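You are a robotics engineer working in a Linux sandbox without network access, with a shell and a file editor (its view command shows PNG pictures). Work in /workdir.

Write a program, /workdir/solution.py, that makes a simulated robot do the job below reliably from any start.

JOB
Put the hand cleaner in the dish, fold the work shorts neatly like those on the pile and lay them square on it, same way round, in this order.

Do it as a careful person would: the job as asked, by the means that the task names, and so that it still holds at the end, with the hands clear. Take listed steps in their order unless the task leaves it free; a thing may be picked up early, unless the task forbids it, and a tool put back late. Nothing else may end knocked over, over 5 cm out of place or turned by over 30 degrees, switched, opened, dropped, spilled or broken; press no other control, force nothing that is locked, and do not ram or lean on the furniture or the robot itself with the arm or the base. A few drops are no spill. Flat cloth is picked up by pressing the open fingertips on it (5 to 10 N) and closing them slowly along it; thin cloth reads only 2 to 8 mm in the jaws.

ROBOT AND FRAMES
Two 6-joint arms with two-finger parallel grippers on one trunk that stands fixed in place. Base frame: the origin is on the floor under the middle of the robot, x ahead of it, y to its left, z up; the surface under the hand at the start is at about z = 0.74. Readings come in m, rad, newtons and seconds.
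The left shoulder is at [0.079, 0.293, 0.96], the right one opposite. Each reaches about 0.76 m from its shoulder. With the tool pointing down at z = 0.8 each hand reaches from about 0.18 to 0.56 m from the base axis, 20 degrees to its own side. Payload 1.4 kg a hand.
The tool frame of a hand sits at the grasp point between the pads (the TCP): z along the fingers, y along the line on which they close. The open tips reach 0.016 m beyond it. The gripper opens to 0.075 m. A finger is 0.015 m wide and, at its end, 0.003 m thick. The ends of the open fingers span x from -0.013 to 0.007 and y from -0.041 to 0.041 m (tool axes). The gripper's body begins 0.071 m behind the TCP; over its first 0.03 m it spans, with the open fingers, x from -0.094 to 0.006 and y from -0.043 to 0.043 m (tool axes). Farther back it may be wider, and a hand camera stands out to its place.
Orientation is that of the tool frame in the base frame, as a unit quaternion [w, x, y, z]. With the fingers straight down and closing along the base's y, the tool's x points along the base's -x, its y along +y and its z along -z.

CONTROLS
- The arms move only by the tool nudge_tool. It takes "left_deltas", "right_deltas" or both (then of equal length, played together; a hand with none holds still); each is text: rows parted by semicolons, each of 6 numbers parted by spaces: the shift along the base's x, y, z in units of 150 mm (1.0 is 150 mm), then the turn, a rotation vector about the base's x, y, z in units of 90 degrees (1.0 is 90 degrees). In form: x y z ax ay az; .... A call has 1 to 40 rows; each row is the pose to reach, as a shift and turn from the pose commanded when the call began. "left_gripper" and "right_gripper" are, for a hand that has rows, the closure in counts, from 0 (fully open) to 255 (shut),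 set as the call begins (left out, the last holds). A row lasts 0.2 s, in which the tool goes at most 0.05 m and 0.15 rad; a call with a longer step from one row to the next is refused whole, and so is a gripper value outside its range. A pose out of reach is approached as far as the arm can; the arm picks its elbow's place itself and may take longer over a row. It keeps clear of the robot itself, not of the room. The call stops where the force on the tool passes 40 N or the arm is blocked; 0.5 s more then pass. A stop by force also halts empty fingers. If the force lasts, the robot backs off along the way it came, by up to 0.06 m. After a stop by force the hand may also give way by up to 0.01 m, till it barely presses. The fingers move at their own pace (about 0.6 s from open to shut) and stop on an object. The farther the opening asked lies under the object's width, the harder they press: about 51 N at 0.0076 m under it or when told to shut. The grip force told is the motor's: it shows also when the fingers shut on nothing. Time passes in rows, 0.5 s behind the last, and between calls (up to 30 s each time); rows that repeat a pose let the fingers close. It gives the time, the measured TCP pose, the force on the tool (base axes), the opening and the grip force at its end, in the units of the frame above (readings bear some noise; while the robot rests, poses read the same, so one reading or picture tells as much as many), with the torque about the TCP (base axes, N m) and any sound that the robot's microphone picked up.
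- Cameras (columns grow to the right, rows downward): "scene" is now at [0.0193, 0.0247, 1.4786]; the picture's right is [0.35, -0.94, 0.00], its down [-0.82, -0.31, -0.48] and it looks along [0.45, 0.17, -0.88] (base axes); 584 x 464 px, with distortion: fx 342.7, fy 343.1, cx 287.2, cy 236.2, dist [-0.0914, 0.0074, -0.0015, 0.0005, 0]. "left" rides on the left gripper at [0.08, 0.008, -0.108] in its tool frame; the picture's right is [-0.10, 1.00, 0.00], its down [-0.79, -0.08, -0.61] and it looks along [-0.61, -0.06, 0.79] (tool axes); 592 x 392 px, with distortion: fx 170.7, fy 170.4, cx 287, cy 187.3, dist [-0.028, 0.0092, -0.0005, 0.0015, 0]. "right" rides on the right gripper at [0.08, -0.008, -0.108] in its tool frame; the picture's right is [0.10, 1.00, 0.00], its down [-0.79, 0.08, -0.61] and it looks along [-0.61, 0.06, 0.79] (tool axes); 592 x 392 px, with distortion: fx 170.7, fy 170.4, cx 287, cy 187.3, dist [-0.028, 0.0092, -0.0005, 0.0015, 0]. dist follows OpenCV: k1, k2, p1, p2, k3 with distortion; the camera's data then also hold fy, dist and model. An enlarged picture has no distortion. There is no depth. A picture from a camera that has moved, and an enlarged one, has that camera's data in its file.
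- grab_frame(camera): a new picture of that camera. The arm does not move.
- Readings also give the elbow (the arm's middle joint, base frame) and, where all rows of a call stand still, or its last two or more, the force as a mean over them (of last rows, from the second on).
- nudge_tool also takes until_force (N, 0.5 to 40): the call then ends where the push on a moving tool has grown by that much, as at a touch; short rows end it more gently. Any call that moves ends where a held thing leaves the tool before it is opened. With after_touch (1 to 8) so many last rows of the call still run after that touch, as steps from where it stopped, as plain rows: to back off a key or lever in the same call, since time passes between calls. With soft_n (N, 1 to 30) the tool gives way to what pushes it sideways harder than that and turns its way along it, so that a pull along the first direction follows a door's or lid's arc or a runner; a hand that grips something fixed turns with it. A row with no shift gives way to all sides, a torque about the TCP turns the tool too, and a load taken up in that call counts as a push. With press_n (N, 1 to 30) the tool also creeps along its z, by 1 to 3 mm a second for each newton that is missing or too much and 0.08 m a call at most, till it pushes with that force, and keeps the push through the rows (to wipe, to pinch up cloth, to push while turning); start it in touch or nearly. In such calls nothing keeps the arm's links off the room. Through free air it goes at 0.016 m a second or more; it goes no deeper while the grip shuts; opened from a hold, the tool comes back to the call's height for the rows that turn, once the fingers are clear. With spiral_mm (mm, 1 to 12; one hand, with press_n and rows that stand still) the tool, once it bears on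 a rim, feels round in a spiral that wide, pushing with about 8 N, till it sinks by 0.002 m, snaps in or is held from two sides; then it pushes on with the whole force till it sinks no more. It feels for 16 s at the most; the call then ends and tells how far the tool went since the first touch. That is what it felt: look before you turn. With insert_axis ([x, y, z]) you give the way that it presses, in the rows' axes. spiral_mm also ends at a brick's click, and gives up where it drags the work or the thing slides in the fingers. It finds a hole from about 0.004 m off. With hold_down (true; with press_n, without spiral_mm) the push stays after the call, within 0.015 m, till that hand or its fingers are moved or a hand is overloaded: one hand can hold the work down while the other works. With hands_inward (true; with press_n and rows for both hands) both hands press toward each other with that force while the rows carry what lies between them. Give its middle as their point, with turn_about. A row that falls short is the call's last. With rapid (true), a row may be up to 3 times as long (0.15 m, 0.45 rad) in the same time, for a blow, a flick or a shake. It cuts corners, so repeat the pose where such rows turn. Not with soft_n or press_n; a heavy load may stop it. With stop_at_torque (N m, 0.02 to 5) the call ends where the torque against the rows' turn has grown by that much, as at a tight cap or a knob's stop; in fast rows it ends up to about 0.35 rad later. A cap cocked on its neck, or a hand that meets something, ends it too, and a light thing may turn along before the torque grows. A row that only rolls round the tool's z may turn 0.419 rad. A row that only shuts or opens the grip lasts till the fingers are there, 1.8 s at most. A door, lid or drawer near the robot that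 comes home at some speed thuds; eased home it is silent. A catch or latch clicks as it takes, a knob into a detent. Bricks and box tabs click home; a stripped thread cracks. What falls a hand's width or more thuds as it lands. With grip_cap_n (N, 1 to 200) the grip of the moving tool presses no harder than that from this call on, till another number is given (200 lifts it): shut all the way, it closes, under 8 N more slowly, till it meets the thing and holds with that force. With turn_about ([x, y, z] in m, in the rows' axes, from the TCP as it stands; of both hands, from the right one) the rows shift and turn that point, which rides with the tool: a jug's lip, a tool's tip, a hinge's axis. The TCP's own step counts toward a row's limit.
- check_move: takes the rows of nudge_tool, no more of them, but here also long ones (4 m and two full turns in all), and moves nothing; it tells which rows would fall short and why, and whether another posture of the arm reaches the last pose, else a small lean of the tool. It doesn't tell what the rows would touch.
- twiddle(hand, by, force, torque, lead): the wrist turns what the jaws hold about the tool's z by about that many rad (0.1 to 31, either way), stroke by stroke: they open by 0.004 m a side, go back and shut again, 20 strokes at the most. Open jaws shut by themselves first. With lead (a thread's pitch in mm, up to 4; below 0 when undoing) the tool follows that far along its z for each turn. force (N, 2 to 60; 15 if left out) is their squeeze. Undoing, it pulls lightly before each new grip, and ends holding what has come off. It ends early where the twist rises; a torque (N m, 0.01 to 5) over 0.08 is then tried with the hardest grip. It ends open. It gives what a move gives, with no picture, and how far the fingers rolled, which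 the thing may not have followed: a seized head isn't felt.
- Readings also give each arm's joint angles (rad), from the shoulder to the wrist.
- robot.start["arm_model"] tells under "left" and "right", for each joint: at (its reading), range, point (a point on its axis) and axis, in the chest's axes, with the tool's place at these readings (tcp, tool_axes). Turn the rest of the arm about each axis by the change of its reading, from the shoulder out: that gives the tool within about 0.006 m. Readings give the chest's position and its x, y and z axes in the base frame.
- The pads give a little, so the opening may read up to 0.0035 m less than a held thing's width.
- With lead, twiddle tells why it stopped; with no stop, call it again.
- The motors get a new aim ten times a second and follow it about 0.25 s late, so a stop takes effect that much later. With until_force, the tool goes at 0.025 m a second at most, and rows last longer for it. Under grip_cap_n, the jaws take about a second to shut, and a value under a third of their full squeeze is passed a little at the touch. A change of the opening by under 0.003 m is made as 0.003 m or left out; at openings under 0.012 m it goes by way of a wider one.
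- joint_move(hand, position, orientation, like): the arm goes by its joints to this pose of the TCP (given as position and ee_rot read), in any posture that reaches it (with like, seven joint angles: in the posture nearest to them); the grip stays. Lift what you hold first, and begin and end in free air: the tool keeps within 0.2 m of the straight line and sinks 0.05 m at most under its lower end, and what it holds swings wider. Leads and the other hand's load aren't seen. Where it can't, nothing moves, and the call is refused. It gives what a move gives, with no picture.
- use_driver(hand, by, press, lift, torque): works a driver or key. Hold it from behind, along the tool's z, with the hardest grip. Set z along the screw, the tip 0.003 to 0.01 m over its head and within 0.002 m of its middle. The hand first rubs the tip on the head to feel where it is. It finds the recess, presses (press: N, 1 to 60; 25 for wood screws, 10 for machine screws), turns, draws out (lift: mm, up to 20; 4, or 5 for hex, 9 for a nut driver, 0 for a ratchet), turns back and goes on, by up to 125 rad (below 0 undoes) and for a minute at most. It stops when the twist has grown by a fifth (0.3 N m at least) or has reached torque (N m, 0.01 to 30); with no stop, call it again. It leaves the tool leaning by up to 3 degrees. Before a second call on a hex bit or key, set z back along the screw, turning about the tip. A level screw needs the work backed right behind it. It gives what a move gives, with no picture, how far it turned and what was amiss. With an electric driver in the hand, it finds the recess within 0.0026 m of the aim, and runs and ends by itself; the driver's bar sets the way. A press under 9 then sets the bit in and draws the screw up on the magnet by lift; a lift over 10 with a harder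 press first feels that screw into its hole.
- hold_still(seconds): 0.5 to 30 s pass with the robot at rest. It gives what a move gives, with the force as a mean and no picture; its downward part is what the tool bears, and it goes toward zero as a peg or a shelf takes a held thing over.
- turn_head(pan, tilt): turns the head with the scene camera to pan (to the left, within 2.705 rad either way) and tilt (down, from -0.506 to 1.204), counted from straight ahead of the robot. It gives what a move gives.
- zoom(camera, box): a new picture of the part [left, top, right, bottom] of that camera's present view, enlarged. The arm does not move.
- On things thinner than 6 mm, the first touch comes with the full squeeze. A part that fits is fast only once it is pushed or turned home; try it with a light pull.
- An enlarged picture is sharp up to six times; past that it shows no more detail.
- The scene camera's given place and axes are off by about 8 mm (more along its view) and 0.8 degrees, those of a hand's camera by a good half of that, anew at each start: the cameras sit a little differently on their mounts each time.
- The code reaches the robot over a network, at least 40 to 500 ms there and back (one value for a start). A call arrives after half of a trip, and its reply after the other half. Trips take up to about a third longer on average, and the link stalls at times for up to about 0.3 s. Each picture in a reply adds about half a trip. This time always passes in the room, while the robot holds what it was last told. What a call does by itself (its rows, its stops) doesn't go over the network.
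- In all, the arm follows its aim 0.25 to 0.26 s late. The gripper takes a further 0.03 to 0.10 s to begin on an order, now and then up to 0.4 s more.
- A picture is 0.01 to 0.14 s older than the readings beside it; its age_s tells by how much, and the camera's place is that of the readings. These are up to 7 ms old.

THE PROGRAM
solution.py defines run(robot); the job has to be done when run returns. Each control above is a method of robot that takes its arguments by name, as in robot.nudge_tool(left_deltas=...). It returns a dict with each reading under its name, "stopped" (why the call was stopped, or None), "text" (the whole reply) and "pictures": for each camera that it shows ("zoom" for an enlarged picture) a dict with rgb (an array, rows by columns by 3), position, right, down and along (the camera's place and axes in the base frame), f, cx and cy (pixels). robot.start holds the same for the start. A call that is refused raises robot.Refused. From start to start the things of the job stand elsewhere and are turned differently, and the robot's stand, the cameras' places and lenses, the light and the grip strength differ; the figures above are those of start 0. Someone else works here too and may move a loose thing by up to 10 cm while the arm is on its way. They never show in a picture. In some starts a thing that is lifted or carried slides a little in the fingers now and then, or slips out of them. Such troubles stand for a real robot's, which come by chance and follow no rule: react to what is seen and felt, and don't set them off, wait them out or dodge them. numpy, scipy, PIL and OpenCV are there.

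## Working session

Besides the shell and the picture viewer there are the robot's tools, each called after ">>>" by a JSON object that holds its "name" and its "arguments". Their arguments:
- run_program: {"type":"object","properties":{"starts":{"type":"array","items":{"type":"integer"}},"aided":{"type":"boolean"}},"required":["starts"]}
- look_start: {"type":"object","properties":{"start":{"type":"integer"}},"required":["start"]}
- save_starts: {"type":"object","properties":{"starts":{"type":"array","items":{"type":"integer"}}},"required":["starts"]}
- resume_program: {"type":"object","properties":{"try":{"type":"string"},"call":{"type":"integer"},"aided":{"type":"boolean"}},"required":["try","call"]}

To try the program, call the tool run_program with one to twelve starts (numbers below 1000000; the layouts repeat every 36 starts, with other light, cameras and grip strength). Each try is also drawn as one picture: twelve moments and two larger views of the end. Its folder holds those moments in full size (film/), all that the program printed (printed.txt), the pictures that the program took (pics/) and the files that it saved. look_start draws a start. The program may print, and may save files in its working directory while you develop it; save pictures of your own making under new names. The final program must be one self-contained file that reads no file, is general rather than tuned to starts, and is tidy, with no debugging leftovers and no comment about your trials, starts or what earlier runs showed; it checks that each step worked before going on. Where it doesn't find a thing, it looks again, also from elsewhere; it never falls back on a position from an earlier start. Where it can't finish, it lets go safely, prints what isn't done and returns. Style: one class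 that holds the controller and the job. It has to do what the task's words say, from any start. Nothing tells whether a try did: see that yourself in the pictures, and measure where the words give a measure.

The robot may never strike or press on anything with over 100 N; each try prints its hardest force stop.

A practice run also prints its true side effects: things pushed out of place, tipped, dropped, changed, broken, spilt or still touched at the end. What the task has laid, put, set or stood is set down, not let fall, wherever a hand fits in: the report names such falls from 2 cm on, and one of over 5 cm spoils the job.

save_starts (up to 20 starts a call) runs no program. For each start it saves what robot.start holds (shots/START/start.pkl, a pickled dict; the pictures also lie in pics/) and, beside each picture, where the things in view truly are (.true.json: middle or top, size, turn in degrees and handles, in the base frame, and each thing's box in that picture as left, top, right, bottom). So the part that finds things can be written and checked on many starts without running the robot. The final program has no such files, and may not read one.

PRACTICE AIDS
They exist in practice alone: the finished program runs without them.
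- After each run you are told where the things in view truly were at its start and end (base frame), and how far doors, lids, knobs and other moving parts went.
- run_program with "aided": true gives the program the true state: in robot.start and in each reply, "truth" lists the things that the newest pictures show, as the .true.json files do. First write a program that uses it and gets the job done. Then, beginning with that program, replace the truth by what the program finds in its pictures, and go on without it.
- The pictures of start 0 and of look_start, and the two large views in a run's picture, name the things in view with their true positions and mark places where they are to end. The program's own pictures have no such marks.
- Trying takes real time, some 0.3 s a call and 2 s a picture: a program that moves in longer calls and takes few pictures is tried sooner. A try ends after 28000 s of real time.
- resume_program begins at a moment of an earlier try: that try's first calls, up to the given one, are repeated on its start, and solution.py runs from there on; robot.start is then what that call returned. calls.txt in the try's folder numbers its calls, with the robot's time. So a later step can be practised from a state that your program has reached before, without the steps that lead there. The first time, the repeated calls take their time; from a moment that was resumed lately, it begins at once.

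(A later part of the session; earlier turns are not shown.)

```bash
cd /workdir; cat src/4_jar.py src/5_run.py src/9_main.py; cat dev/build.sh; cat dev/f1.py; cat dev/res.py; cat dev/show.py
```

```text
    # ------------------------------------------------------------ hand cleaner

    def jar_and_dish(self):
        """The hand cleaner's foot and the dish's floor in the last scene picture, each None if it doesn't show."""
        foot = self.find_jar(self.scene, PILE_TOP, 1e-4)
        if foot is not None and self.lookup(self.distances(self.pile_mask), foot[None])[0] > -0.005:
            foot = self.find_jar(self.scene, DISH_FLOOR, 1e-4)
        dish = self.find_dish(self.scene, self.spot(self.pile, 0.38, -0.03, DISH_FLOOR), 0.27, 0.001)
        return foot, None if dish is None else dish[:3]

    def take_jar(self, foot, pitch):
        """Grip the hand cleaner from above and behind, led by the hand's camera, and lift it off."""
        gap = 0.06
        self.move({"right": (np.array([0.38, -0.31, 1.02]), self.attitude(0, 30))}, opening=WIDE)
        for _ in range(8):
            bearing, distance = self.bearing("right", foot)
            axes = self.attitude(bearing - np.interp(distance, [0.24, 0.38], [55, 0]), pitch)
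            goal = {"right": (foot + (JAR_GRIP + 0.8 * gap) * UP + (TIP - 0.003 - gap) * axes[:, 2], axes)}
            self.move(goal, 0.2 if gap > 0.05 else 0.08)
            self.settle(goal, 0.003 + 0.1 * gap)
            expected, foot = foot, self.find_jar(self.peer("right"), foot[2], 0.03)
            if foot is None:
                return False
            if np.linalg.norm(foot - expected) > 0.014 + 0.4 * gap:
                gap = 0.06
                self.rise(["right"], 0.04)
            elif gap:
                gap = 0.035 if gap > 0.05 else 0
            else:
                self.stay(["right"], 3, 0.0)
                self.rise(["right"], 0.025, 0.08)
                return self.holds_jar()
        return False

    def holds_jar(self):
        return 0.04 < self.opening("right") < 0.062

    def carry_jar(self, goal, axes, held, speed):
        """Take the hand cleaner's foot to a place in short legs, which keep the arm's sag small."""
        tip, start = self.pose("right")
        for pose in self.subdivide({"right": [(tip, start), (goal - axes @ held, axes)]}, 0.13, 1)["right"]:
            self.move({"right": pose}, speed)
            if not self.holds_jar():
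                return False
        self.settle({"right": pose}, 0.004)
        return self.holds_jar()

    def jar_in_hand(self, view):
        """The held hand cleaner's foot from the fingertips, in tool axes."""
        tip, axes = self.pose("right")
        foot = self.find_jar(view, tip[2] - 0.025, 0.05)
        return axes.T @ (-0.025 * UP if foot is None else foot - tip)

    def stand_jar(self, dish, pitch):
        """Carry the hand cleaner low to the dish, aim anew by the hand's camera and set it on the dish's floor."""
        held = self.jar_in_hand(self.peer("right"))
        for _ in range(4):
            bearing, distance = self.bearing("right", dish)
            axes = self.attitude(bearing, pitch)
            short = np.interp(distance, [0.68, 0.71], [0, 0.006]) * self.along(bearing)
            if not self.carry_jar(dish - short + 0.055 * UP, axes, held, 0.12):
                return False
            view, tip = self.peer("right"), self.pose("right")[0]
            held, seen = self.jar_in_hand(view), self.find_dish(view, dish, 0.11, 0.012)
            if seen is None:
                return False
            expected, dish = dish, tip + self.turn(-seen[3:] * [1, 1, 0]) @ (seen[:3] - tip)
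            if np.linalg.norm(dish - expected) > 0.035:
                continue
            if not self.carry_jar(dish - short + 0.028 * UP, axes, held, 0.06):
                return False
            for _ in range(2):
                self.move({"right": (dish - short - 0.005 * UP - axes @ held, axes)}, 0.04)
                tip, reached = self.pose("right")
                height = (tip + reached @ held - dish)[2]
                if height < 0.001:
                    break
            if height < 0.011:
                return True
            self.rise(["right"], 0.03)
        return False

    def put_jar_in_dish(self):
        for _ in range(6):
            if not self.survey():
                return False
            foot, self.dish = self.jar_and_dish()
            if foot is None or self.dish is None:
                return False
            if np.linalg.norm(foot - self.dish) < 0.022:
                return True
            pitch = np.interp(self.bearing("right", self.dish)[1], [0.52, 0.6, 0.66, 0.71], [25, 35, 48, 58])
            if self.take_jar(foot, min(pitch, 50)):
                tip, axes = self.pose("right")
                if not self.stand_jar(self.dish, pitch) and self.holds_jar():
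                    self.move({"right": (tip + 0.01 * UP, axes)}, 0.1)
                    self.move({"right": (tip - 0.027 * UP, axes)}, 0.04)
            self.stay(["right"], 3, 0.07)
            tip, axes = self.pose("right")
            self.move({"right": (tip + 0.05 * UP - 0.05 * axes[:, 2], axes)}, 0.1)
        return False

    # --------------------------------------------------------------------- job

    def give_up(self):
        """Lower what the hands still hold to what lies under it, let go and take the hands clear."""
        hands = [hand for hand in HANDS if self.state[hand + "_grip_force"] > 10 and self.holds([hand])]
        goals = {hand: self.pose(hand) for hand in hands}
        for tip, _ in goals.values():
            tip[2] = min(tip[2], 0.025 + (PILE_TOP if self.lookup(self.distances(self.pile_mask), tip[None]) < 0.02 else TABLE))
        if hands:
            self.move(goals, 0.08)
            self.let_go(hands)
        self.park()

    def run(self):
        steps = [(self.put_jar_in_dish, "putting the hand cleaner in the dish"),
                 (self.halve_shorts, "folding the shorts lengthwise"),
                 (self.stack_shorts, "folding the shorts across and laying them on the pile")]
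        while steps:
            try:
                if not steps[0][0]():
                    break
            except self.robot.Refused as refusal:
                print("Refused:", refusal)
                break
            steps.pop(0)
        if steps:
            print("Not done: " + "; ".join(name for _, name in steps))
            self.give_up()
        else:
            print("Done.")


def run(robot):
    Job(robot).run()
#!/bin/bash
cd /workdir; cat src/[1-8]_*.py dev/expbase.py dev/$1.py > solution.py; python -m py_compile solution.py && echo built
def run(robot):
    Dev(Count(robot)).run()
# top views of the last zoom of each try in the true pile frame: res.py prefix [index]
import sys,glob,os,pickle,re; sys.path.insert(0,'/workdir/dev')
from off import *
from viz import proj
from k5 import frames
def topview(d,path,z=0.785,res=0.001):
    st=int(re.search(r'start(\d+)',d).group(1)); j=Job(Fake(st)); S,P=frames(j,st)
    c=load(path[:-4]); pk=sorted(glob.glob(d+'/*.pkl'))
    if pk:
        e=pickle.load(open(pk[0],'rb'))['head_error']; c=j.moved(c,j.turn(e[:3]),e[3:],c['position'])
    U,V=np.meshgrid(np.arange(0.36,-0.06,-res),np.arange(0.06,-0.38,-res),indexing='ij')
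    uv=proj(c,j.spot(P,U[...,None],V[...,None],z)).astype(np.float32)
    im=cv2.remap(c['rgb'],uv[...,0],uv[...,1],cv2.INTER_LINEAR); im=(255*(im/255.)**0.65).astype(np.uint8)
    q=lambda u,v:(int((0.06-v)/res),int((0.36-u)/res))
    cv2.rectangle(im,q(0,0),q(0.278,-0.317),(255,255,0),1)
    cv2.putText(im,d.split('/')[-1],(4,14),0,0.5,(255,0,0),1)
    return im
if __name__=='__main__':
    ds=[d for p in sys.argv[1].split(',') for d in sorted(glob.glob('/workdir/runs/%s*'%p),key=os.path.getmtime)]; sel=sys.argv[2] if len(sys.argv)>2 else '-1:'
    ims=[topview(d,p) for d in ds for p in eval('sorted(glob.glob(d+"/pics/*zoom.png"))[%s]'%sel)]
    sheet(ims,'/workdir/pics/a.png',min(len(ims),int(sys.argv[3]) if len(sys.argv)>3 else 4),float(sys.argv[4]) if len(sys.argv)>4 else 1.0)
class D0(Dev):
    verbose=HANDS
    def show(s,tag):
        for h in s.verbose:
            t,a=s.pose(h); e=Rotation.from_matrix(a@np.diag([-1.,1,-1])).as_euler('ZXY',degrees=True)
            print(tag,h[0],_I(s.local(s.shorts,t)),'z%d'%(t[2]*1000),'h%.0f l%.0f p%.0f'%(e[0],e[1],-e[2]),'F',np.round(s.state[h+'_ft_force']).astype(int),'el %.2f'%s.state[h+'_joint angles'][3],'op%.1f'%(s.opening(h)*1000),end=' | ')
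        print()
    def send(s,rows,*a,**k):
        Dev.send(s,rows,*a,**k); s.show('P' if 'press_n' in k else ' ')
```

```bash
cd /workdir; cat dev/expbase.py; cat dev/off.py; cat dev/viz.py; cat dev/k5.py; cat dev/e8.py; ls runs | tail -30
```

```text
import pickle as _pk, json as _js, os as _os
def _I(a): return ' '.join('%d'%v for v in np.round(np.ravel(a)*1000))
class Dev(Job):
    def __init__(s, robot, load=None):
        if load:
            s.__dict__.update(_pk.load(open(load,'rb'))); s.robot=robot; s.state=robot.start
        else:
            Job.__init__(s, robot); s.truths()
    def truths(s):
        T=s.robot.start.get('truth',[]); c=[t for t in T if 'own_corners' in t]
        def far(i):
            U=_js.load(open('/workdir/shots/%d/pics/000_scene.true.json'%i))['things']; D={t['name']:t for t in U if 'centre' in t and not t['name'].startswith('folded')}
            p=_pk.load(open('/workdir/shots/%d/start.pkl'%i,'rb'))
            return sum(np.abs(np.array(t['centre'])-D[t['name']]['centre']).sum() for t in T if t['name'] in D and 'centre' in t)+0.1*np.abs(np.array(p['left_position'])-s.robot.start['left_position']).sum()+0.1*np.abs(np.array(p['right_position'])-s.robot.start['right_position']).sum()
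        s.layout=min(range(36),key=far); U=_js.load(open('/workdir/shots/%d/pics/000_scene.true.json'%s.layout))['things']
        C=np.array([t for t in U if 'own_corners' in t][0]['own_corners'])[:,:2]; h=(C[0]+C[1])/2; w=(C[2]+C[3])/2; s.tf=np.r_[h,np.degrees(np.arctan2(*(w-h)[::-1]))]
        pl=max([t for t in U if t['name'].startswith('folded')],key=lambda t:t['centre'][2]); f=np.r_[pl['centre'][:2],pl['yaw']+90]; s.pf=np.r_[s.spot(f,-0.139,0.158,0)[:2],f[2]]
    def save(s,name):
        _pk.dump({k:v for k,v in s.__dict__.items() if k not in ('robot','state')},open(name+'.pkl','wb'))
        print(' [%s %d]'%(name,s.robot.n),end='')
    def send(s,*a,**k):
        Job.send(s,*a,**k)
        for l in s.state['text'].split('\n'):
            if not l.startswith(('time_s','left_','right_','chest','head pan','left joints','right joints','hardest press','stops so far')): print(' !',s.robot.n,l[:120])
    def note(s,tag,hands=HANDS):
        print(' %s '%tag+' | '.join('%s z%d op%.1f'%(_I(s.local(s.pile if tag[0]=='u' else s.shorts,s.pose(h)[0])),s.pose(h)[0][2]*1000,s.opening(h)*1000) for h in hands),end=';')
    def locate(s,hand):
        ok=Job.locate(s,hand)
        if not ok: print(' loc',hand,'FAILED',end=';')
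        return ok
    def cloth_has_moved(s):
        before = ndimage.binary_dilation(s.blue(s.scene), iterations=4); r=Job.cloth_has_moved(s)
        print(' new%d'%(s.blue(s.scene)&~before).sum(),end=';'); return r
    def pinch(s,goals,*a):
        Job.pinch(s,goals,*a); print(' pinch',' '.join('%.1f'%(s.opening(h)*1000) for h in goals),end=';')
    def find_waist_rims(s):
        r=Job.find_waist_rims(s); print(' rims',r and _I(r),'u%d'%(s.local(s.shorts,s.pose('left')[0])[0]*1000),end=';'); return r
    def find_waistband(s):
        r=Job.find_waistband(s); print(' band',r if r is None else _I(r),'at',_I(s.local(s.pile,np.array([s.pose(h)[0] for h in HANDS]))),'z',_I([s.pose(h)[0][2] for h in HANDS]),'Fy %d %d'%(s.state['left_ft_force'][1],s.state['right_ft_force'][1]),end=';'); return r
    def put_jar_in_dish(s):
        r=Job.put_jar_in_dish(s); print('layout',s.layout,'jar',r,end=';'); s.save('jar'); return r
    def halve_shorts(s):
        r=Job.halve_shorts(s); s.halved(); print(' crease',_I(s.crease),end=';'); s.save('half'); return r
    def take_fold(s):
        r=Job.take_fold(s); s.save('held'); return r
    def square_up(s,*a):
        s.save('draped'); Job.square_up(s,*a); s.save('square')
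    def stack_shorts(s):
        r=Job.stack_shorts(s); s.result(); s.save('end'); s.side(); return r
    def side(s):
        g=(s.spot(s.pile,0.075,0.07,0.80),s.attitude(s.pile[2]-90,38)); s.move({'left':[(np.array([0.38,0.3,1.0]),s.attitude(0,25)),(g[0]+[0.03,0.05,0.1],g[1]),g]},opening=WIDE)
        v=s.peer('left'); p=s.project(v,s.spot(s.pile,0.03,-0.1,0.79)); s.robot.zoom(camera='left',box=[int(p[0]-75),int(p[1]-45),int(p[0]+75),int(p[1]+45)]); s.rise(['left'],0.1)
    def corners(s,r):
        c=[t for t in r.get('truth',[]) if 'own_corners' in t]
        return (np.array(c[0]['own_corners']+[c[0]['neck']]),c[0]) if c else (None,None)
    def halved(s):
        """truth of the top half in the lower half's frame, and that frame against the one seen"""
        P,t=s.corners(s.zoom())
        if P is None: return
        way=P[2,:2]-P[1,:2]; yaw=np.degrees(np.arctan2(way[1],way[0])-np.arctan2(0.120,0.485)); f=np.r_[s.spot(np.r_[P[1,:2],yaw],0,0.317,0)[:2],yaw]
        L=s.local(f,P); print('\n HALF hem',_I(L[0]-L[1]),'waist',_I(L[3]-L[2]),'top',t['top_z'],'slid',_I(s.local(s.tf,f)),'%.1f'%(yaw-s.tf[2]),'seen yaw err %.1f'%(s.shorts[2]-yaw),end=';')
    def zoom(s,frame=None,u=0.24,v=-0.15,r=0.34):
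        c=s.spot(s.shorts if frame is None else frame,u,v,0.75); p=s.project(s.scene,c+r*np.array([[0.8,1,0],[0.8,-1,0],[-0.8,1,0],[-0.8,-1,0]]))
        lo,hi=np.maximum(p.min(0),0),np.minimum(p.max(0),[583,463])
        return s.robot.zoom(camera='scene',box=[int(lo[0]),int(lo[1]),int(hi[0]),int(hi[1])])
    def result(s):
        P,t=s.corners(s.zoom(s.pile,0.15,-0.16,0.28))
        if P is not None:
            L=s.local(s.pf,P); print(' RESULT hems',_I(L[0]),'/',_I(L[1]),'waists',_I(L[3]),'/',_I(L[2]),'neck',_I(L[4]),'top',t['top_z'])
    def snap(s,u): pass
    def variant(s,tag):
        for k in range(999):
            try: _os.makedirs('/workdir/dev/count/%s/%d'%(tag,k)); return k
            except FileExistsError: pass
class Count:
    def __init__(s,r,n=0): s.r=r; s.start=r.start; s.Refused=r.Refused; s.n=n
    def __getattr__(s,k):
        f=getattr(s.r,k)
        def g(**kw):
            s.n+=1; return f(**kw)
        return g
np.set_printoptions(precision=3,suppress=True)
import sys,glob,json,pickle,time; sys.path.insert(0,'/workdir/dev')
from viz import load,sheet,Image
exec(''.join(open(p).read() for p in sorted(glob.glob('/workdir/src/[1-9]_*.py'))))
class Fake:
    def __init__(s,st): s.start=pickle.load(open('/workdir/shots/%d/start.pkl'%(st%36),'rb')); s.pic=None
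    def grab_frame(s,camera): return {'pictures':{camera:s.pic}}
def truth(st): return json.load(open('/workdir/shots/%d/pics/000_scene.true.json'%(st%36)))['things']
def setpose(j,hand,pic,opening):
    st=j.robot.start; c0=st['pictures'][hand]; s=j.state; j.state=st; t0,a0=j.read_pose(hand)
    M=lambda c:np.array([c['right'],c['down'],c['along']]).T
    ax=M(pic)@np.linalg.inv(M(c0))@a0; ax=Rotation.from_matrix(ax).as_matrix()
    tip=np.array(pic['position'])-ax@a0.T@(np.array(c0['position'])-t0)
    x,y,z,w=Rotation.from_matrix(ax).as_quat()
    j.state=dict(s,**{hand+'_position':tip-TIP*ax[:,2],hand+'_ee_rot':[w,x,y,z],hand+'_opening':opening}); j.robot.pic=pic
import numpy as np, cv2, json
from PIL import Image
def load(path):
    c=json.load(open(path+'.json'))
    c={k:(np.array(v) if isinstance(v,list) else v) for k,v in c.items()}
    c['rgb']=np.array(Image.open(path+'.png').convert('RGB'))
    return c
def proj(c,P):
    d=np.asarray(P,float)-c['position']
    z=d@c['along']; x=d@c['right']/z; y=d@c['down']/z
    if 'dist' in c:
        k1,k2,p1,p2,k3=c['dist']; r2=x*x+y*y; g=1+k1*r2+k2*r2**2+k3*r2**3
        x,y=x*g+2*p1*x*y+p2*(r2+2*x*x), y*g+p1*(r2+2*y*y)+2*p2*x*y
    return np.stack([c['f']*x+c['cx'], c.get('fy',c['f'])*y+c['cy']],-1)
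def ray(c,uv):
    uv=np.asarray(uv,float).reshape(-1,1,2)
    K=np.array([[c['f'],0,c['cx']],[0,c.get('fy',c['f']),c['cy']],[0,0,1]])
    n=cv2.undistortPoints(uv,K,np.array(c.get('dist',np.zeros(5)),float)).reshape(-1,2)
    return n[:,:1]*c['right']+n[:,1:]*c['down']+c['along']
def back(c,uv,z):
    r=ray(c,uv); return c['position']+r*((z-c['position'][2])/r[:,2:])
def top(c,z=0.744,x=(0.1,1.0),y=(-0.65,0.8),res=0.00125,grid=True,gamma=0.7):
    X,Y=np.meshgrid(np.arange(x[1],x[0],-res),np.arange(y[1],y[0],-res),indexing='ij')
    uv=proj(c,np.stack([X,Y,np.full_like(X,z)],-1)).astype(np.float32)
    im=cv2.remap(c['rgb'],uv[...,0],uv[...,1],cv2.INTER_LINEAR)
    im=(255*(im/255.)**gamma).astype(np.uint8)
    if grid:
        for gx in np.arange(np.ceil(x[0]*10),x[1]*10)/10:
            r=int(round((x[1]-gx)/res)); im[min(r,len(im)-1),::4]=(255,0,0); cv2.putText(im,'%.1f'%gx,(2,r-2),0,0.4,(255,255,0))
        for gy in np.arange(np.ceil(y[0]*10),y[1]*10)/10:
            r=int(round((y[1]-gy)/res)); im[::4,min(r,im.shape[1]-1)]=(255,0,0); cv2.putText(im,'%.1f'%gy,(r+2,12),0,0.4,(255,255,0))
    return im
def sheet(paths,out,cols=3,scale=1.0,gamma=0.7):
    ims=[(255*(np.array(Image.open(p).convert('RGB'))/255.)**gamma).astype(np.uint8) if isinstance(p,str) else p for p in paths]
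    ims=[cv2.resize(i,None,fx=scale,fy=scale,interpolation=cv2.INTER_AREA) for i in ims]
    h=max(i.shape[0] for i in ims); w=max(i.shape[1] for i in ims)
    W=np.zeros((h*((len(ims)+cols-1)//cols),w*cols,3),np.uint8)
    for j,i in enumerate(ims):
        W[h*(j//cols):h*(j//cols)+i.shape[0],w*(j%cols):w*(j%cols)+i.shape[1]]=i
    Image.fromarray(W).save(out)
from off import *
def frames(j,st):
    T=truth(st); sh=[t for t in T if 'own_corners' in t][0]; C=np.array(sh['own_corners'])[:,:2]; h=(C[0]+C[1])/2; w=(C[2]+C[3])/2
    S=np.r_[h,np.degrees(np.arctan2(*(w-h)[::-1]))]
    pl=max([t for t in T if t['name'].startswith('folded')],key=lambda t:t['centre'][2]); f=np.r_[pl['centre'][:2],pl['yaw']+90]
    return S,np.r_[j.spot(f,-0.139,0.158,0)[:2],f[2]]
def dev(j,hand,place,axes):
    (t,a),q=j.nearest(hand,(place,axes),np.array([0,0.5,1.4,1.0,1.57,0]))
    return np.degrees(np.linalg.norm(j.between(axes,a)))
if __name__=='__main__':
  for st in range(36):
    j=Job(Fake(st))
    try: S,P=frames(j,st)
    except Exception as e: print(st,'no truth'); continue
    o='%2d S%s P%s '%(st,S.round(2),P.round(2))
    for h in (-90,90):
        g=j.spot(S,0.2,-0.265,0.745); e=j.spot(P,0.055,-0.255,0.785); f=j.spot(P,0.27,-0.255,1.03)
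        o+='| %d: pick %2.0f end %2.0f %2.0f far %2.0f '%(h,dev(j,'right',g,j.attitude(S[2]+h)),dev(j,'right',e,j.attitude(P[2]+h)),dev(j,'right',e,j.attitude(P[2]+h,-15*np.sign(h))),dev(j,'right',f,j.attitude(P[2]+h,0,-60*np.sign(h))))
    e=j.spot(P,0.055,-0.035,0.785); o+='| left d %.2f end %2.0f'%(j.bearing('left',e)[1],dev(j,'left',e,j.attitude(P[2]-90)))
    print(o)
class D0(Dev):
    verbose=HANDS
    def show(s,tag):
        for h in s.verbose:
            t,a=s.pose(h); e=Rotation.from_matrix(a@np.diag([-1.,1,-1])).as_euler('ZXY',degrees=True)
            print(tag,h[0],_I(s.local(s.shorts,t)),'z%d'%(t[2]*1000),'h%.0f l%.0f p%.0f'%(e[0],e[1],-e[2]),'F',np.round(s.state[h+'_ft_force']).astype(int),'el %.2f'%s.state[h+'_joint angles'][3],'op%.1f'%(s.opening(h)*1000),end=' | ')
        print()
    def send(s,rows,*a,**k):
        Dev.send(s,rows,*a,**k); s.show('P' if 'press_n' in k else ' ')
class D(D0):
    verbose=['right']
    def send(s,rows,*a,**k):
        if 'right' in rows: print('goal',_I(s.local(s.shorts,rows['right'][-1][0]+s.shift['right'])),len(rows['right']),end='')
        D0.send(s,rows,*a,**k); print('     ',s.state['right_joint angles'])
def run(robot):
    s=D(Count(robot),load='/workdir/runs/040_start4/half.pkl'); s.take_fold()
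030_start10
030_start17
030_start25
030_start32
030_start5
031_start11
031_start16
031_start24
031_start3
032_start5
033_start5
034_start5
035_start5
036_start10
036_start20
036_start28
036_start29
036_start4
036_start5
037_start20
038_start10
039_start10
040_start10
040_start20
040_start28
040_start29
040_start4
040_start5
041_start4
042_start4
```

View /workdir/pics/a.png

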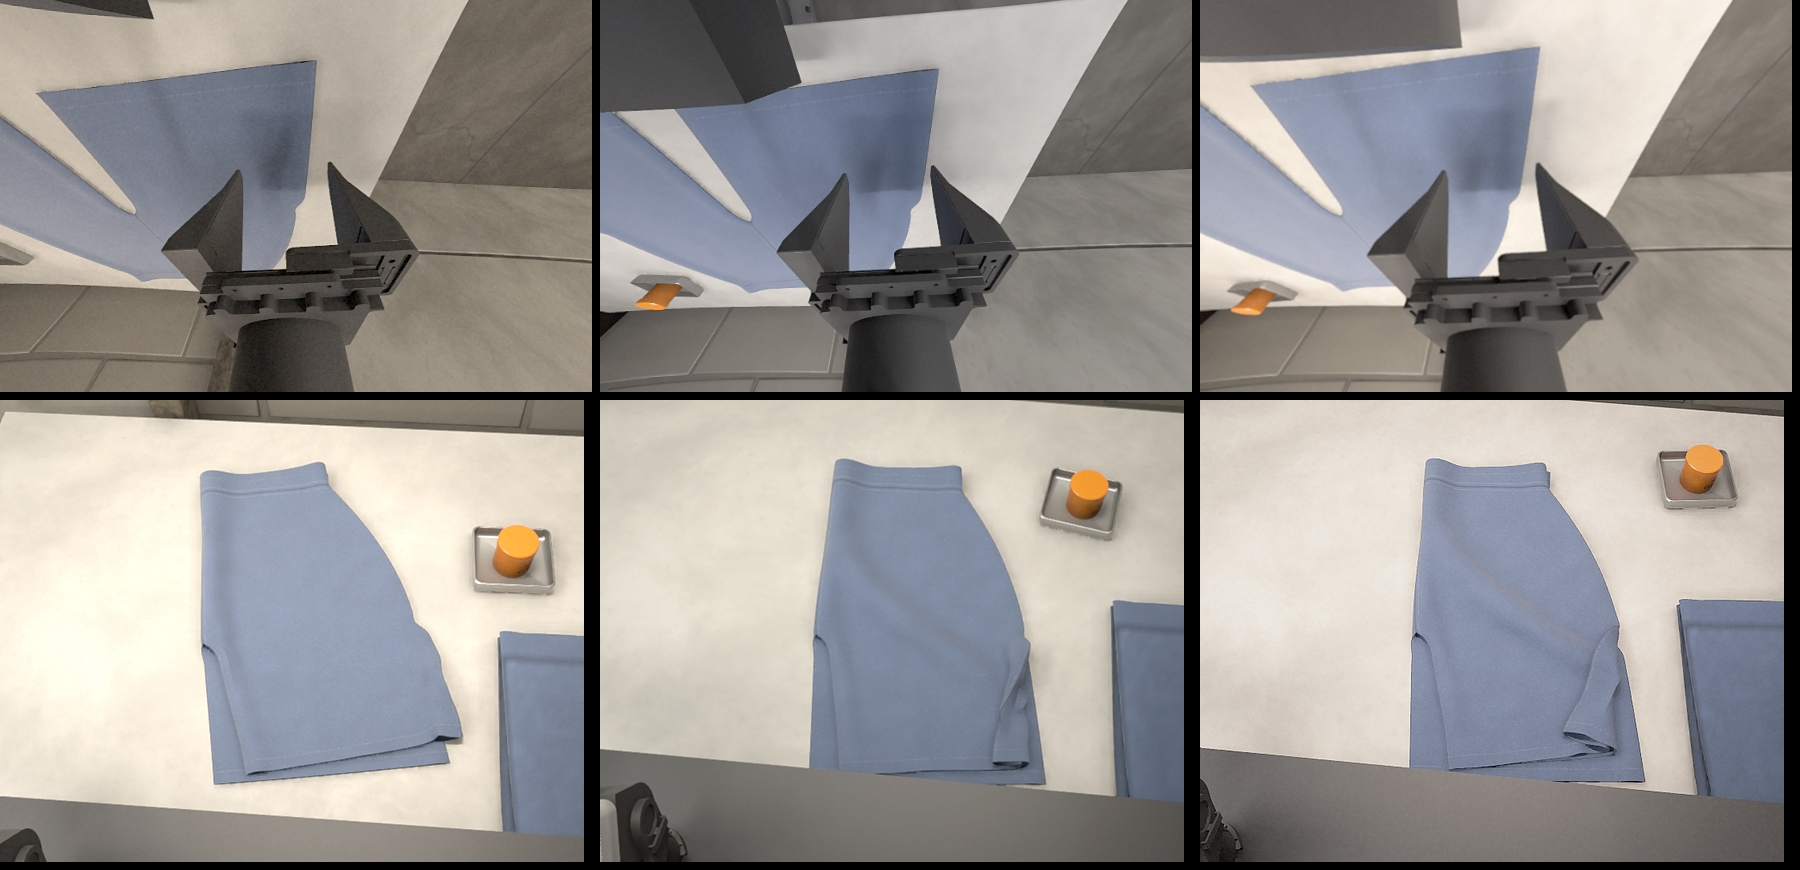

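```bash
cd /workdir; cat runs/040_start28/printed.txt | cut -c1-600; echo; cat runs/040_start29/printed.txt | cut -c1-900; echo; cat runs/036_start28/printed.txt | cut -c1-900; cd dev; python k5.py | cut -c1-60
```

```text
layout 28 jar True; [jar 26] new0; pinch 3.5; ! 47 left hand out of reach, approached as far as the arm can: row 5 (row 5: the arm would meet the robot's body; short by 0.
 ! 48 left hand out of reach, approached as far as the arm can: row 2 (row 2: the arm would meet the robot's body; short by 0.
 ! 49 left hand out of reach, approached as far as the arm can: row 1 (row 1: the arm would meet the robot's body; short by 0.
 ! 50 left hand out of reach, approached as far as the arm can: row 1 (row 1: the arm would meet the robot's body; short by 0.
 ! 51 left hand out of reach, approached as far as the arm can: row 1 (row 1: the arm would meet the robot's body; short by 0.
 ! 52 left hand out of reach, approached as far as the arm can: row 1 (row 1: the arm would meet the robot's body; short by 0.
 ! 53 left hand out of reach, approached as far as the arm can: row 1 (row 1: the arm would meet the robot's body; short by 0.
 ! 54 left hand out of reach, approached as far as the arm can: row 1 (row 1: the arm would meet the robot's body; short by 0.
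 ! 55 left hand out of reach, approached as far as the arm can: row 1 (row 1: the arm would meet the robot's body; short by 0.
 ! 56 left hand out of reach, approached as far as the arm can: row 1 (row 1: the arm would meet the robot's body; short by 0.
 ! 57 left hand out of reach, approached as far as the arm can: row 1 (row 1: the arm would meet the robot's body; short by 0.
 ! 58 left hand out of reach, approached as far as the arm can: row 1 (row 1: the arm would meet the robot's body; short by 0.
 rims 11 -188 u106; ! 60 left hand out of reach, approached as far as the arm can: row 1 (row 1: the arm would meet the robot's body; short by 0.
 ! 61 left hand out of reach, approached as far as the arm can: row 1 (row 1: the arm would meet the robot's body; short by 0.
 ! 62 left hand out of reach, approached as far as the arm can: row 1 (row 1: the arm would meet the robot's body; short by 0.
 ! 63 left hand out of reach, approached as far as the arm can: row 1 (row 1: the arm would meet the robot's body; short by 0.
 ! 64 left hand out of reach, approached as far as the arm can: row 1 (row 1: the arm would meet the robot's body; short by 0.
 ! 65 left hand out of reach, approached as far as the arm can: row 1 (row 1: the arm would meet the robot's body; short by 0.
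 ! 66 left hand out of reach, approached as far as the arm can: row 1 (row 1: the arm would meet the robot's body; short by 0.
 ! 67 left hand out of reach, approached as far as the arm can: row 1 (row 1: the arm would meet the robot's body; short by 0.
 ! 68 left hand out of reach, approached as far as the arm can: row 1 (row 1: the arm would meet the robot's body; short by 0.
 ! 69 left hand out of reach, approached as far as the arm can: row 1 (row 1: the arm would meet the robot's body; short by 0.
 ! 70 left hand out of reach, approached as far as the arm can: row 1 (row 1: the arm would meet the robot's body; short by 0.
 ! 71 left hand out of reach, approached as far as the arm can: row 1 (row 1: the arm would meet the robot's body; short by 0.
 rims 11 -188 u106; ! 73 left hand out of reach, approached as far as the arm can: row 1 (row 1: the arm would meet the robot's body; short by 0.
 ! 74 left hand out of reach, approached as far as the arm can: row 1 (row 1: the arm would meet the robot's body; short by 0.
 ! 75 left hand out of reach, approached as far as the arm can: row 1 (row 1: the arm would meet the robot's body; short by 0.
 ! 76 left hand out of reach, approached as far as the arm can: row 1 (row 1: the arm would meet the robot's body; short by 0.
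 ! 77 left hand out of reach, approached as far as the arm can: row 1 (row 1: the arm would meet the robot's body; short by 0.
 ! 78 left hand out of reach, approached as far as the arm can: row 1 (row 1: the arm would meet the robot's body; short by 0.
 ! 79 left hand out of reach, approached as far as the arm can: row 1 (row 1: the arm would meet the robot's body; short by 0.
 ! 80 left hand out of reach, approached as far as the arm can: row 1 (row 1: the arm would meet the robot's body; short by 0.
 ! 81 left hand out of reach, approached as far as the arm can: row 1 (row 1: the arm would meet the robot's body; short by 0.
 ! 82 left hand out of reach, approached as far as the arm can: row 1 (row 1: the arm would meet the robot's body; short by 0.
 ! 83 left hand out of reach, approached as far as the arm can: row 1 (row 1: the arm would meet the robot's body; short by 0.
 ! 84 left hand out of reach, approached as far as the arm can: row 1 (row 1: the arm would meet the robot's body; short by 0.
 rims 10 -188 u105; ! 86 left hand out of reach, approached as far as the arm can: row 1 (row 1: the arm would meet the robot's body; short by 0.
 ! 87 left hand out of reach, approached as far as the arm can: row 1 (row 1: the arm would meet the robot's body; short by 0.
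 ! 88 left hand out of reach, approached as far as the arm can: row 1 (row 1: the arm would meet the robot's body; short by 0.
 ! 89 left hand out of reach, approached as far as the arm can: row 1 (row 1: the arm would meet the robot's body; short by 0.
 ! 90 left hand out of reach, approached as far as the arm can: row 1 (row 1: the arm would meet the robot's body; short by 0.
 ! 91 left hand out of reach, approached as far as the arm can: row 1 (row 1: the arm would meet the robot's body; short by 0.
 ! 92 left hand out of reach, approached as far as the arm can: row 1 (row 1: the arm would meet the robot's body; short by 0.
 ! 93 left hand out of reach, approached as far as the arm can: row 1 (row 1: the arm would meet the robot's body; short by 0.
 ! 94 left hand out of reach, approached as far as the arm can: row 1 (row 1: the arm would meet the robot's body; short by 0.
 ! 95 left hand out of reach, approached as far as the arm can: row 1 (row 1: the arm would meet the robot's body; short by 0.
 ! 96 left hand out of reach, approached as far as the arm can: row 1 (row 1: the arm would meet the robot's body; short by 0.
 ! 97 left hand out of reach, approached as far as the arm can: row 1 (row 1: the arm would meet the robot's body; short by 0.
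 rims 10 -188 u105; ! 99 left hand out of reach, approached as far as the arm can: row 1 (row 1: the arm would meet the robot's body; short by 0.
 ! 100 left hand out of reach, approached as far as the arm can: row 1 (row 1: the arm would meet the robot's body; short by 0.
 ! 101 left hand out of reach, approached as far as the arm can: row 1 (row 1: the arm would meet the robot's body; short by 0.
 ! 102 left hand out of reach, approached as far as the arm can: row 1 (row 1: the arm would meet the robot's body; short by 0.
 ! 103 left hand out of reach, approached as far as the arm can: row 1 (row 1: the arm would meet the robot's body; short by 0.
 ! 104 left hand out of reach, approached as far as the arm can: row 1 (row 1: the arm would meet the robot's body; short by 0.
 ! 106 left hand out of reach, approached as far as the arm can: row 1 (row 1: the arm would meet the robot's body; short by 0.
 ! 107 left hand out of reach, approached as far as the arm can: row 1 (row 1: the arm would meet the robot's body; short by 0.
 ! 108 left hand out of reach, approached as far as the arm can: row 1 (row 1: the arm would meet the robot's body; short by 0.
 ! 109 left hand out of reach, approached as far as the arm can: row 1 (row 1: the arm would meet the robot's body; short by 0.
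 ! 110 left hand out of reach, approached as far as the arm can: row 1 (row 1: the arm would meet the robot's body; short by 0.
 ! 111 left hand out of reach, approached as far as the arm can: row 1 (row 1: the arm would meet the robot's body; short by 0.
 ! 112 left hand out of reach, approached as far as the arm can: row 1 (row 1: the arm would meet the robot's body; short by 0.
 ! 113 left hand out of reach, approached as far as the arm can: row 1 (row 1: the arm would meet the robot's body; short by 0.
 ! 114 left hand out of reach, approached as far as the arm can: row 1 (row 1: the arm would meet the robot's body; short by 0.
 ! 115 left hand out of reach, approached as far as the arm can: row 1 (row 1: the arm would meet the robot's body; short by 0.
 ! 116 left hand out of reach, approached as far as the arm can: row 1 (row 1: the arm would meet the robot's body; short by 0.
 ! 117 left hand out of reach, approached as far as the arm can: row 1 (row 1: the arm would meet the robot's body; short by 0.
 ! 119 left hand out of reach, approached as far as the arm can: row 1 (row 1: the arm would meet the robot's body; short by 0.
 ! 120 left hand out of reach, approached as far as the arm can: row 1 (row 1: the arm would meet the robot's body; short by 0.
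 ! 121 left hand out of reach, approached as far as the arm can: row 1 (row 1: the arm would meet the robot's body; short by 0.
 ! 122 left hand out of reach, approached as far as the arm can: row 1 (row 1: the arm would meet the robot's body; short by 0.
 ! 123 left hand out of reach, approached as far as the arm can: row 1 (row 1: the arm would meet the robot's body; short by 0.
 ! 124 left hand out of reach, approached as far as the arm can: row 1 (row 1: the arm would meet the robot's body; short by 0.

 HALF hem 89 125 waist -3 26 top 0.806 slid -6 2 1.0 seen yaw err -0.3; crease 0; [half 133]Not done: folding the shorts lengthwise; folding the shorts across and laying them on the pile
 ! 134 left hand out of reach, approached as far as the arm can: row 1 (row 1: the arm would meet the robot's body; short by 0.
 ! 135 left hand out of reach, approached as far as the arm can: row 1 (row 1: the arm would meet the robot's body; short by 0.
 ! 136 left hand out of reach, approached as far as the arm can: row 1 (row 1: the arm would meet the robot's body; short by 0.
 ! 137 left hand out of reach, approached as far as the arm can: row 1 (row 1: the arm would meet the robot's body; short by 0.
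 ! 138 left hand out of reach, approached as far as the arm can: row 1 (row 1: the arm would meet the robot's body; short by 0.
 ! 139 left hand out of reach, approached as far as the arm can: row 1 (row 1: the arm would meet the robot's body; short by 0.

layout 29 jar True; [jar 29] new0; pinch 3.8; rims -3 -189 u95; ! 51 left hand out of reach, approached as far as the arm can: row 2 (row 2: the arm would meet the robot's body; short by 0.
 ! 52 left hand out of reach, approached as far as the arm can: row 1 (row 1: the arm would meet the robot's body; short by 0.
 ! 53 left hand out of reach, approached as far as the arm can: row 1 (row 1: the arm would meet the robot's body; short by 0.
 ! 55 left hand out of reach, approached as far as the arm can: row 1 (row 1: the arm would meet the robot's body; short by 0.
 ! 56 left hand out of reach, approached as far as the arm can: row 1 (row 1: the arm would meet the robot's body; short by 0.
 ! 57 left hand out of reach, approached as far as the arm can: row 1 (row 1: the arm would meet the robot's body; short by 0.
 ! 58 left hand out of reach, approached as far as the arm can: row 1 (row 1: the arm would meet the robot's body; short by 0.
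 ! 59 left hand out of reach, approached as far as the arm can: row 1 (row 1: the arm would meet the robot's body; short by 0.
 ! 60 left hand out of reach, approached as far as the arm can: row 1 (row 1: the arm would meet the robot's body; short by 0.

 HALF hem 54 101 waist 2 8 top 0.772 slid -4 2 1.0 seen yaw err -1.3; crease -8; [half 63] new0; pinch 8.3 6.4; [held 74] [draped 84] band 299 -8 at 60 -48 58 -245 z 798 796 Fy -2 1; band 279 -2 at 36 -42 32 -239 z 798 797 Fy -10 3; ! 93 left hand out of reach, approached as far as the arm can: row 1 (row 1: the arm would meet the robot's body; short by 0.
 band 278 -2 at 36 -42 30 -239 z 798 796 Fy -8 2; ! 95 left hand out of reach, approached as far as the arm can: row 1 (row 1: the arm would meet the robot's body; short by 0.
 ! 96 left hand out of reach, approached as far as the arm can: row 1 (row 1: the arm would meet the robot's body; short by 0.
 band 275 -11 at 34 -42 16 -237 z 798 797 Fy -7 3; ! 98 left hand out of reach, approached as far as the arm can: row 1 (row 1: the arm would meet the robot's body; short by 0.
 ! 99 left hand out of reach, approached as far as the arm can: row 1 (row 1: the arm would meet the robot's body; short by 0.
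 [square 99] ! 100 left hand out of reach, approached as far as the arm can: row 1 (row 1: the arm would meet the robot's body; short by 0.
 RESULT hems 127 -271 / 180 -311 waists 256 -202 / 258 -200 neck 275 -11 top 0.814
 [end 105]Done.

layout 28 jar True; [jar 26] new0; pinch 3.5; rims 14 -186 u96; rims 4 -186 u77;
 HALF hem 28 61 waist -4 28 top 0.78 slid -10 1 1.1 seen yaw err 0.8; crease -8; [half 57] new0; pinch 8.2 7.8; [held 66] [draped 76] band 297 1 at 60 -38 59 -251 z 807 799 op 7.0 5.9; band 289 -5 at 33 -35 29 -247 z 802 798 op 7.0 6.2; band 269 -9 at 13 -31 7 -244 z 801 799 op 7.0 5.1; [square 87] RESULT hems 125 -265 / 175 -300 waists 260 -192 / 259 -214 neck 273 -16 top 0.81
Done.
 0 S[0.26 0.32 4.25] P[ 0.27 -0.15  4.  ] | -90: pick 13 end
 1 S[0.23 0.28 2.75] P[ 0.22 -0.13  0.  ] | -90: pick  9 end
 2 S[0.23 0.23 2.75] P[ 0.23 -0.19  2.  ] | -90: pick  5 end
 3 S[0.23 0.23 2.75] P[ 0.22 -0.12  4.  ] | -90: pick  5 end
 4 S[0.28 0.34 3.17] P[ 0.29 -0.1   1.  ] | -90: pick 19 end
 5 S[0.22 0.22 7.56] P[ 0.17 -0.16  1.  ] | -90: pick  0 end
 6 S[0.23 0.23 2.75] P[ 0.22 -0.16  0.  ] | -90: pick  5 end
 7 S[0.18 0.18 2.75] P[ 0.19 -0.18 -3.  ] | -90: pick  2 end
 8 S[0.23 0.23 2.75] P[ 0.23 -0.13  1.  ] | -90: pick  5 end
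 9 S[0.23 0.28 2.75] P[ 0.25 -0.11 -3.  ] | -90: pick  9 end
10 S[0.28 0.32 4.13] P[ 0.28 -0.11  1.  ] | -90: pick 16 end
11 S[0.28 0.23 2.69] P[ 0.29 -0.12  2.  ] | -90: pick  2 end
12 S[0.26 0.33 3.05] P[ 0.23 -0.11  3.  ] | -90: pick 12 end
13 S[0.19 0.32 5.03] P[ 0.19 -0.12 -1.  ] | -90: pick 14 end
14 S[0.23 0.23 2.75] P[ 0.22 -0.13  4.  ] | -90: pick  5 end
15 S[0.18 0.18 2.75] P[ 0.19 -0.22 -1.  ] | -90: pick  2 end
16 S[0.28 0.28 2.75] P[ 0.27 -0.13  3.  ] | -90: pick  6 end
17 S[0.23 0.13 2.75] P[ 0.24 -0.24  0.  ] | -90: pick  0 end
18 S[0.23 0.23 2.75] P[ 0.24 -0.12 -1.  ] | -90: pick  5 end
19 S[0.23 0.23 2.75] P[ 0.23 -0.12  3.  ] | -90: pick  5 end
20 S[0.18 0.23 2.75] P[ 0.17 -0.17  2.  ] | -90: pick  8 end
21 S[0.18 0.18 2.75] P[ 0.17 -0.18  3.  ] | -90: pick  2 end
22 S[0.19 0.27 4.49] P[ 0.19 -0.15 -2.  ] | -90: pick 10 end
23 S[0.23 0.18 2.75] P[ 0.23 -0.21  2.  ] | -90: pick  0 end
24 S[0.28 0.23 2.69] P[ 0.28 -0.14  3.  ] | -90: pick  2 end
25 S[0.28 0.18 2.69] P[ 0.27 -0.18  4.  ] | -90: pick  0 end
26 S[0.23 0.18 2.75] P[ 0.24 -0.16 -1.  ] | -90: pick  0 end
27 S[0.23 0.23 2.75] P[ 0.24 -0.14  1.  ] | -90: pick  5 end
28 S[0.23 0.13 2.75] P[ 0.23 -0.24  1.  ] | -90: pick  0 end
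29 S[0.18 0.18 2.75] P[ 0.17 -0.21  6.  ] | -90: pick  2 end
30 S[0.18 0.23 2.75] P[ 0.19 -0.12  3.  ] | -90: pick  8 end
31 S[0.18 0.32 5.15] P[ 0.2  -0.11 -4.  ] | -90: pick 14 end
32 S[0.18 0.28 2.75] P[ 0.17 -0.12  1.  ] | -90: pick 13 end
33 S[0.22 0.28 4.49] P[ 0.23 -0.14  1.  ] | -90: pick  8 end
34 S[0.21 0.27 8.71] P[ 0.18 -0.13  0.  ] | -90: pick  5 end
35 S[0.28 0.23 2.69] P[ 0.3  -0.15 -2.  ] | -90: pick  2 end
```

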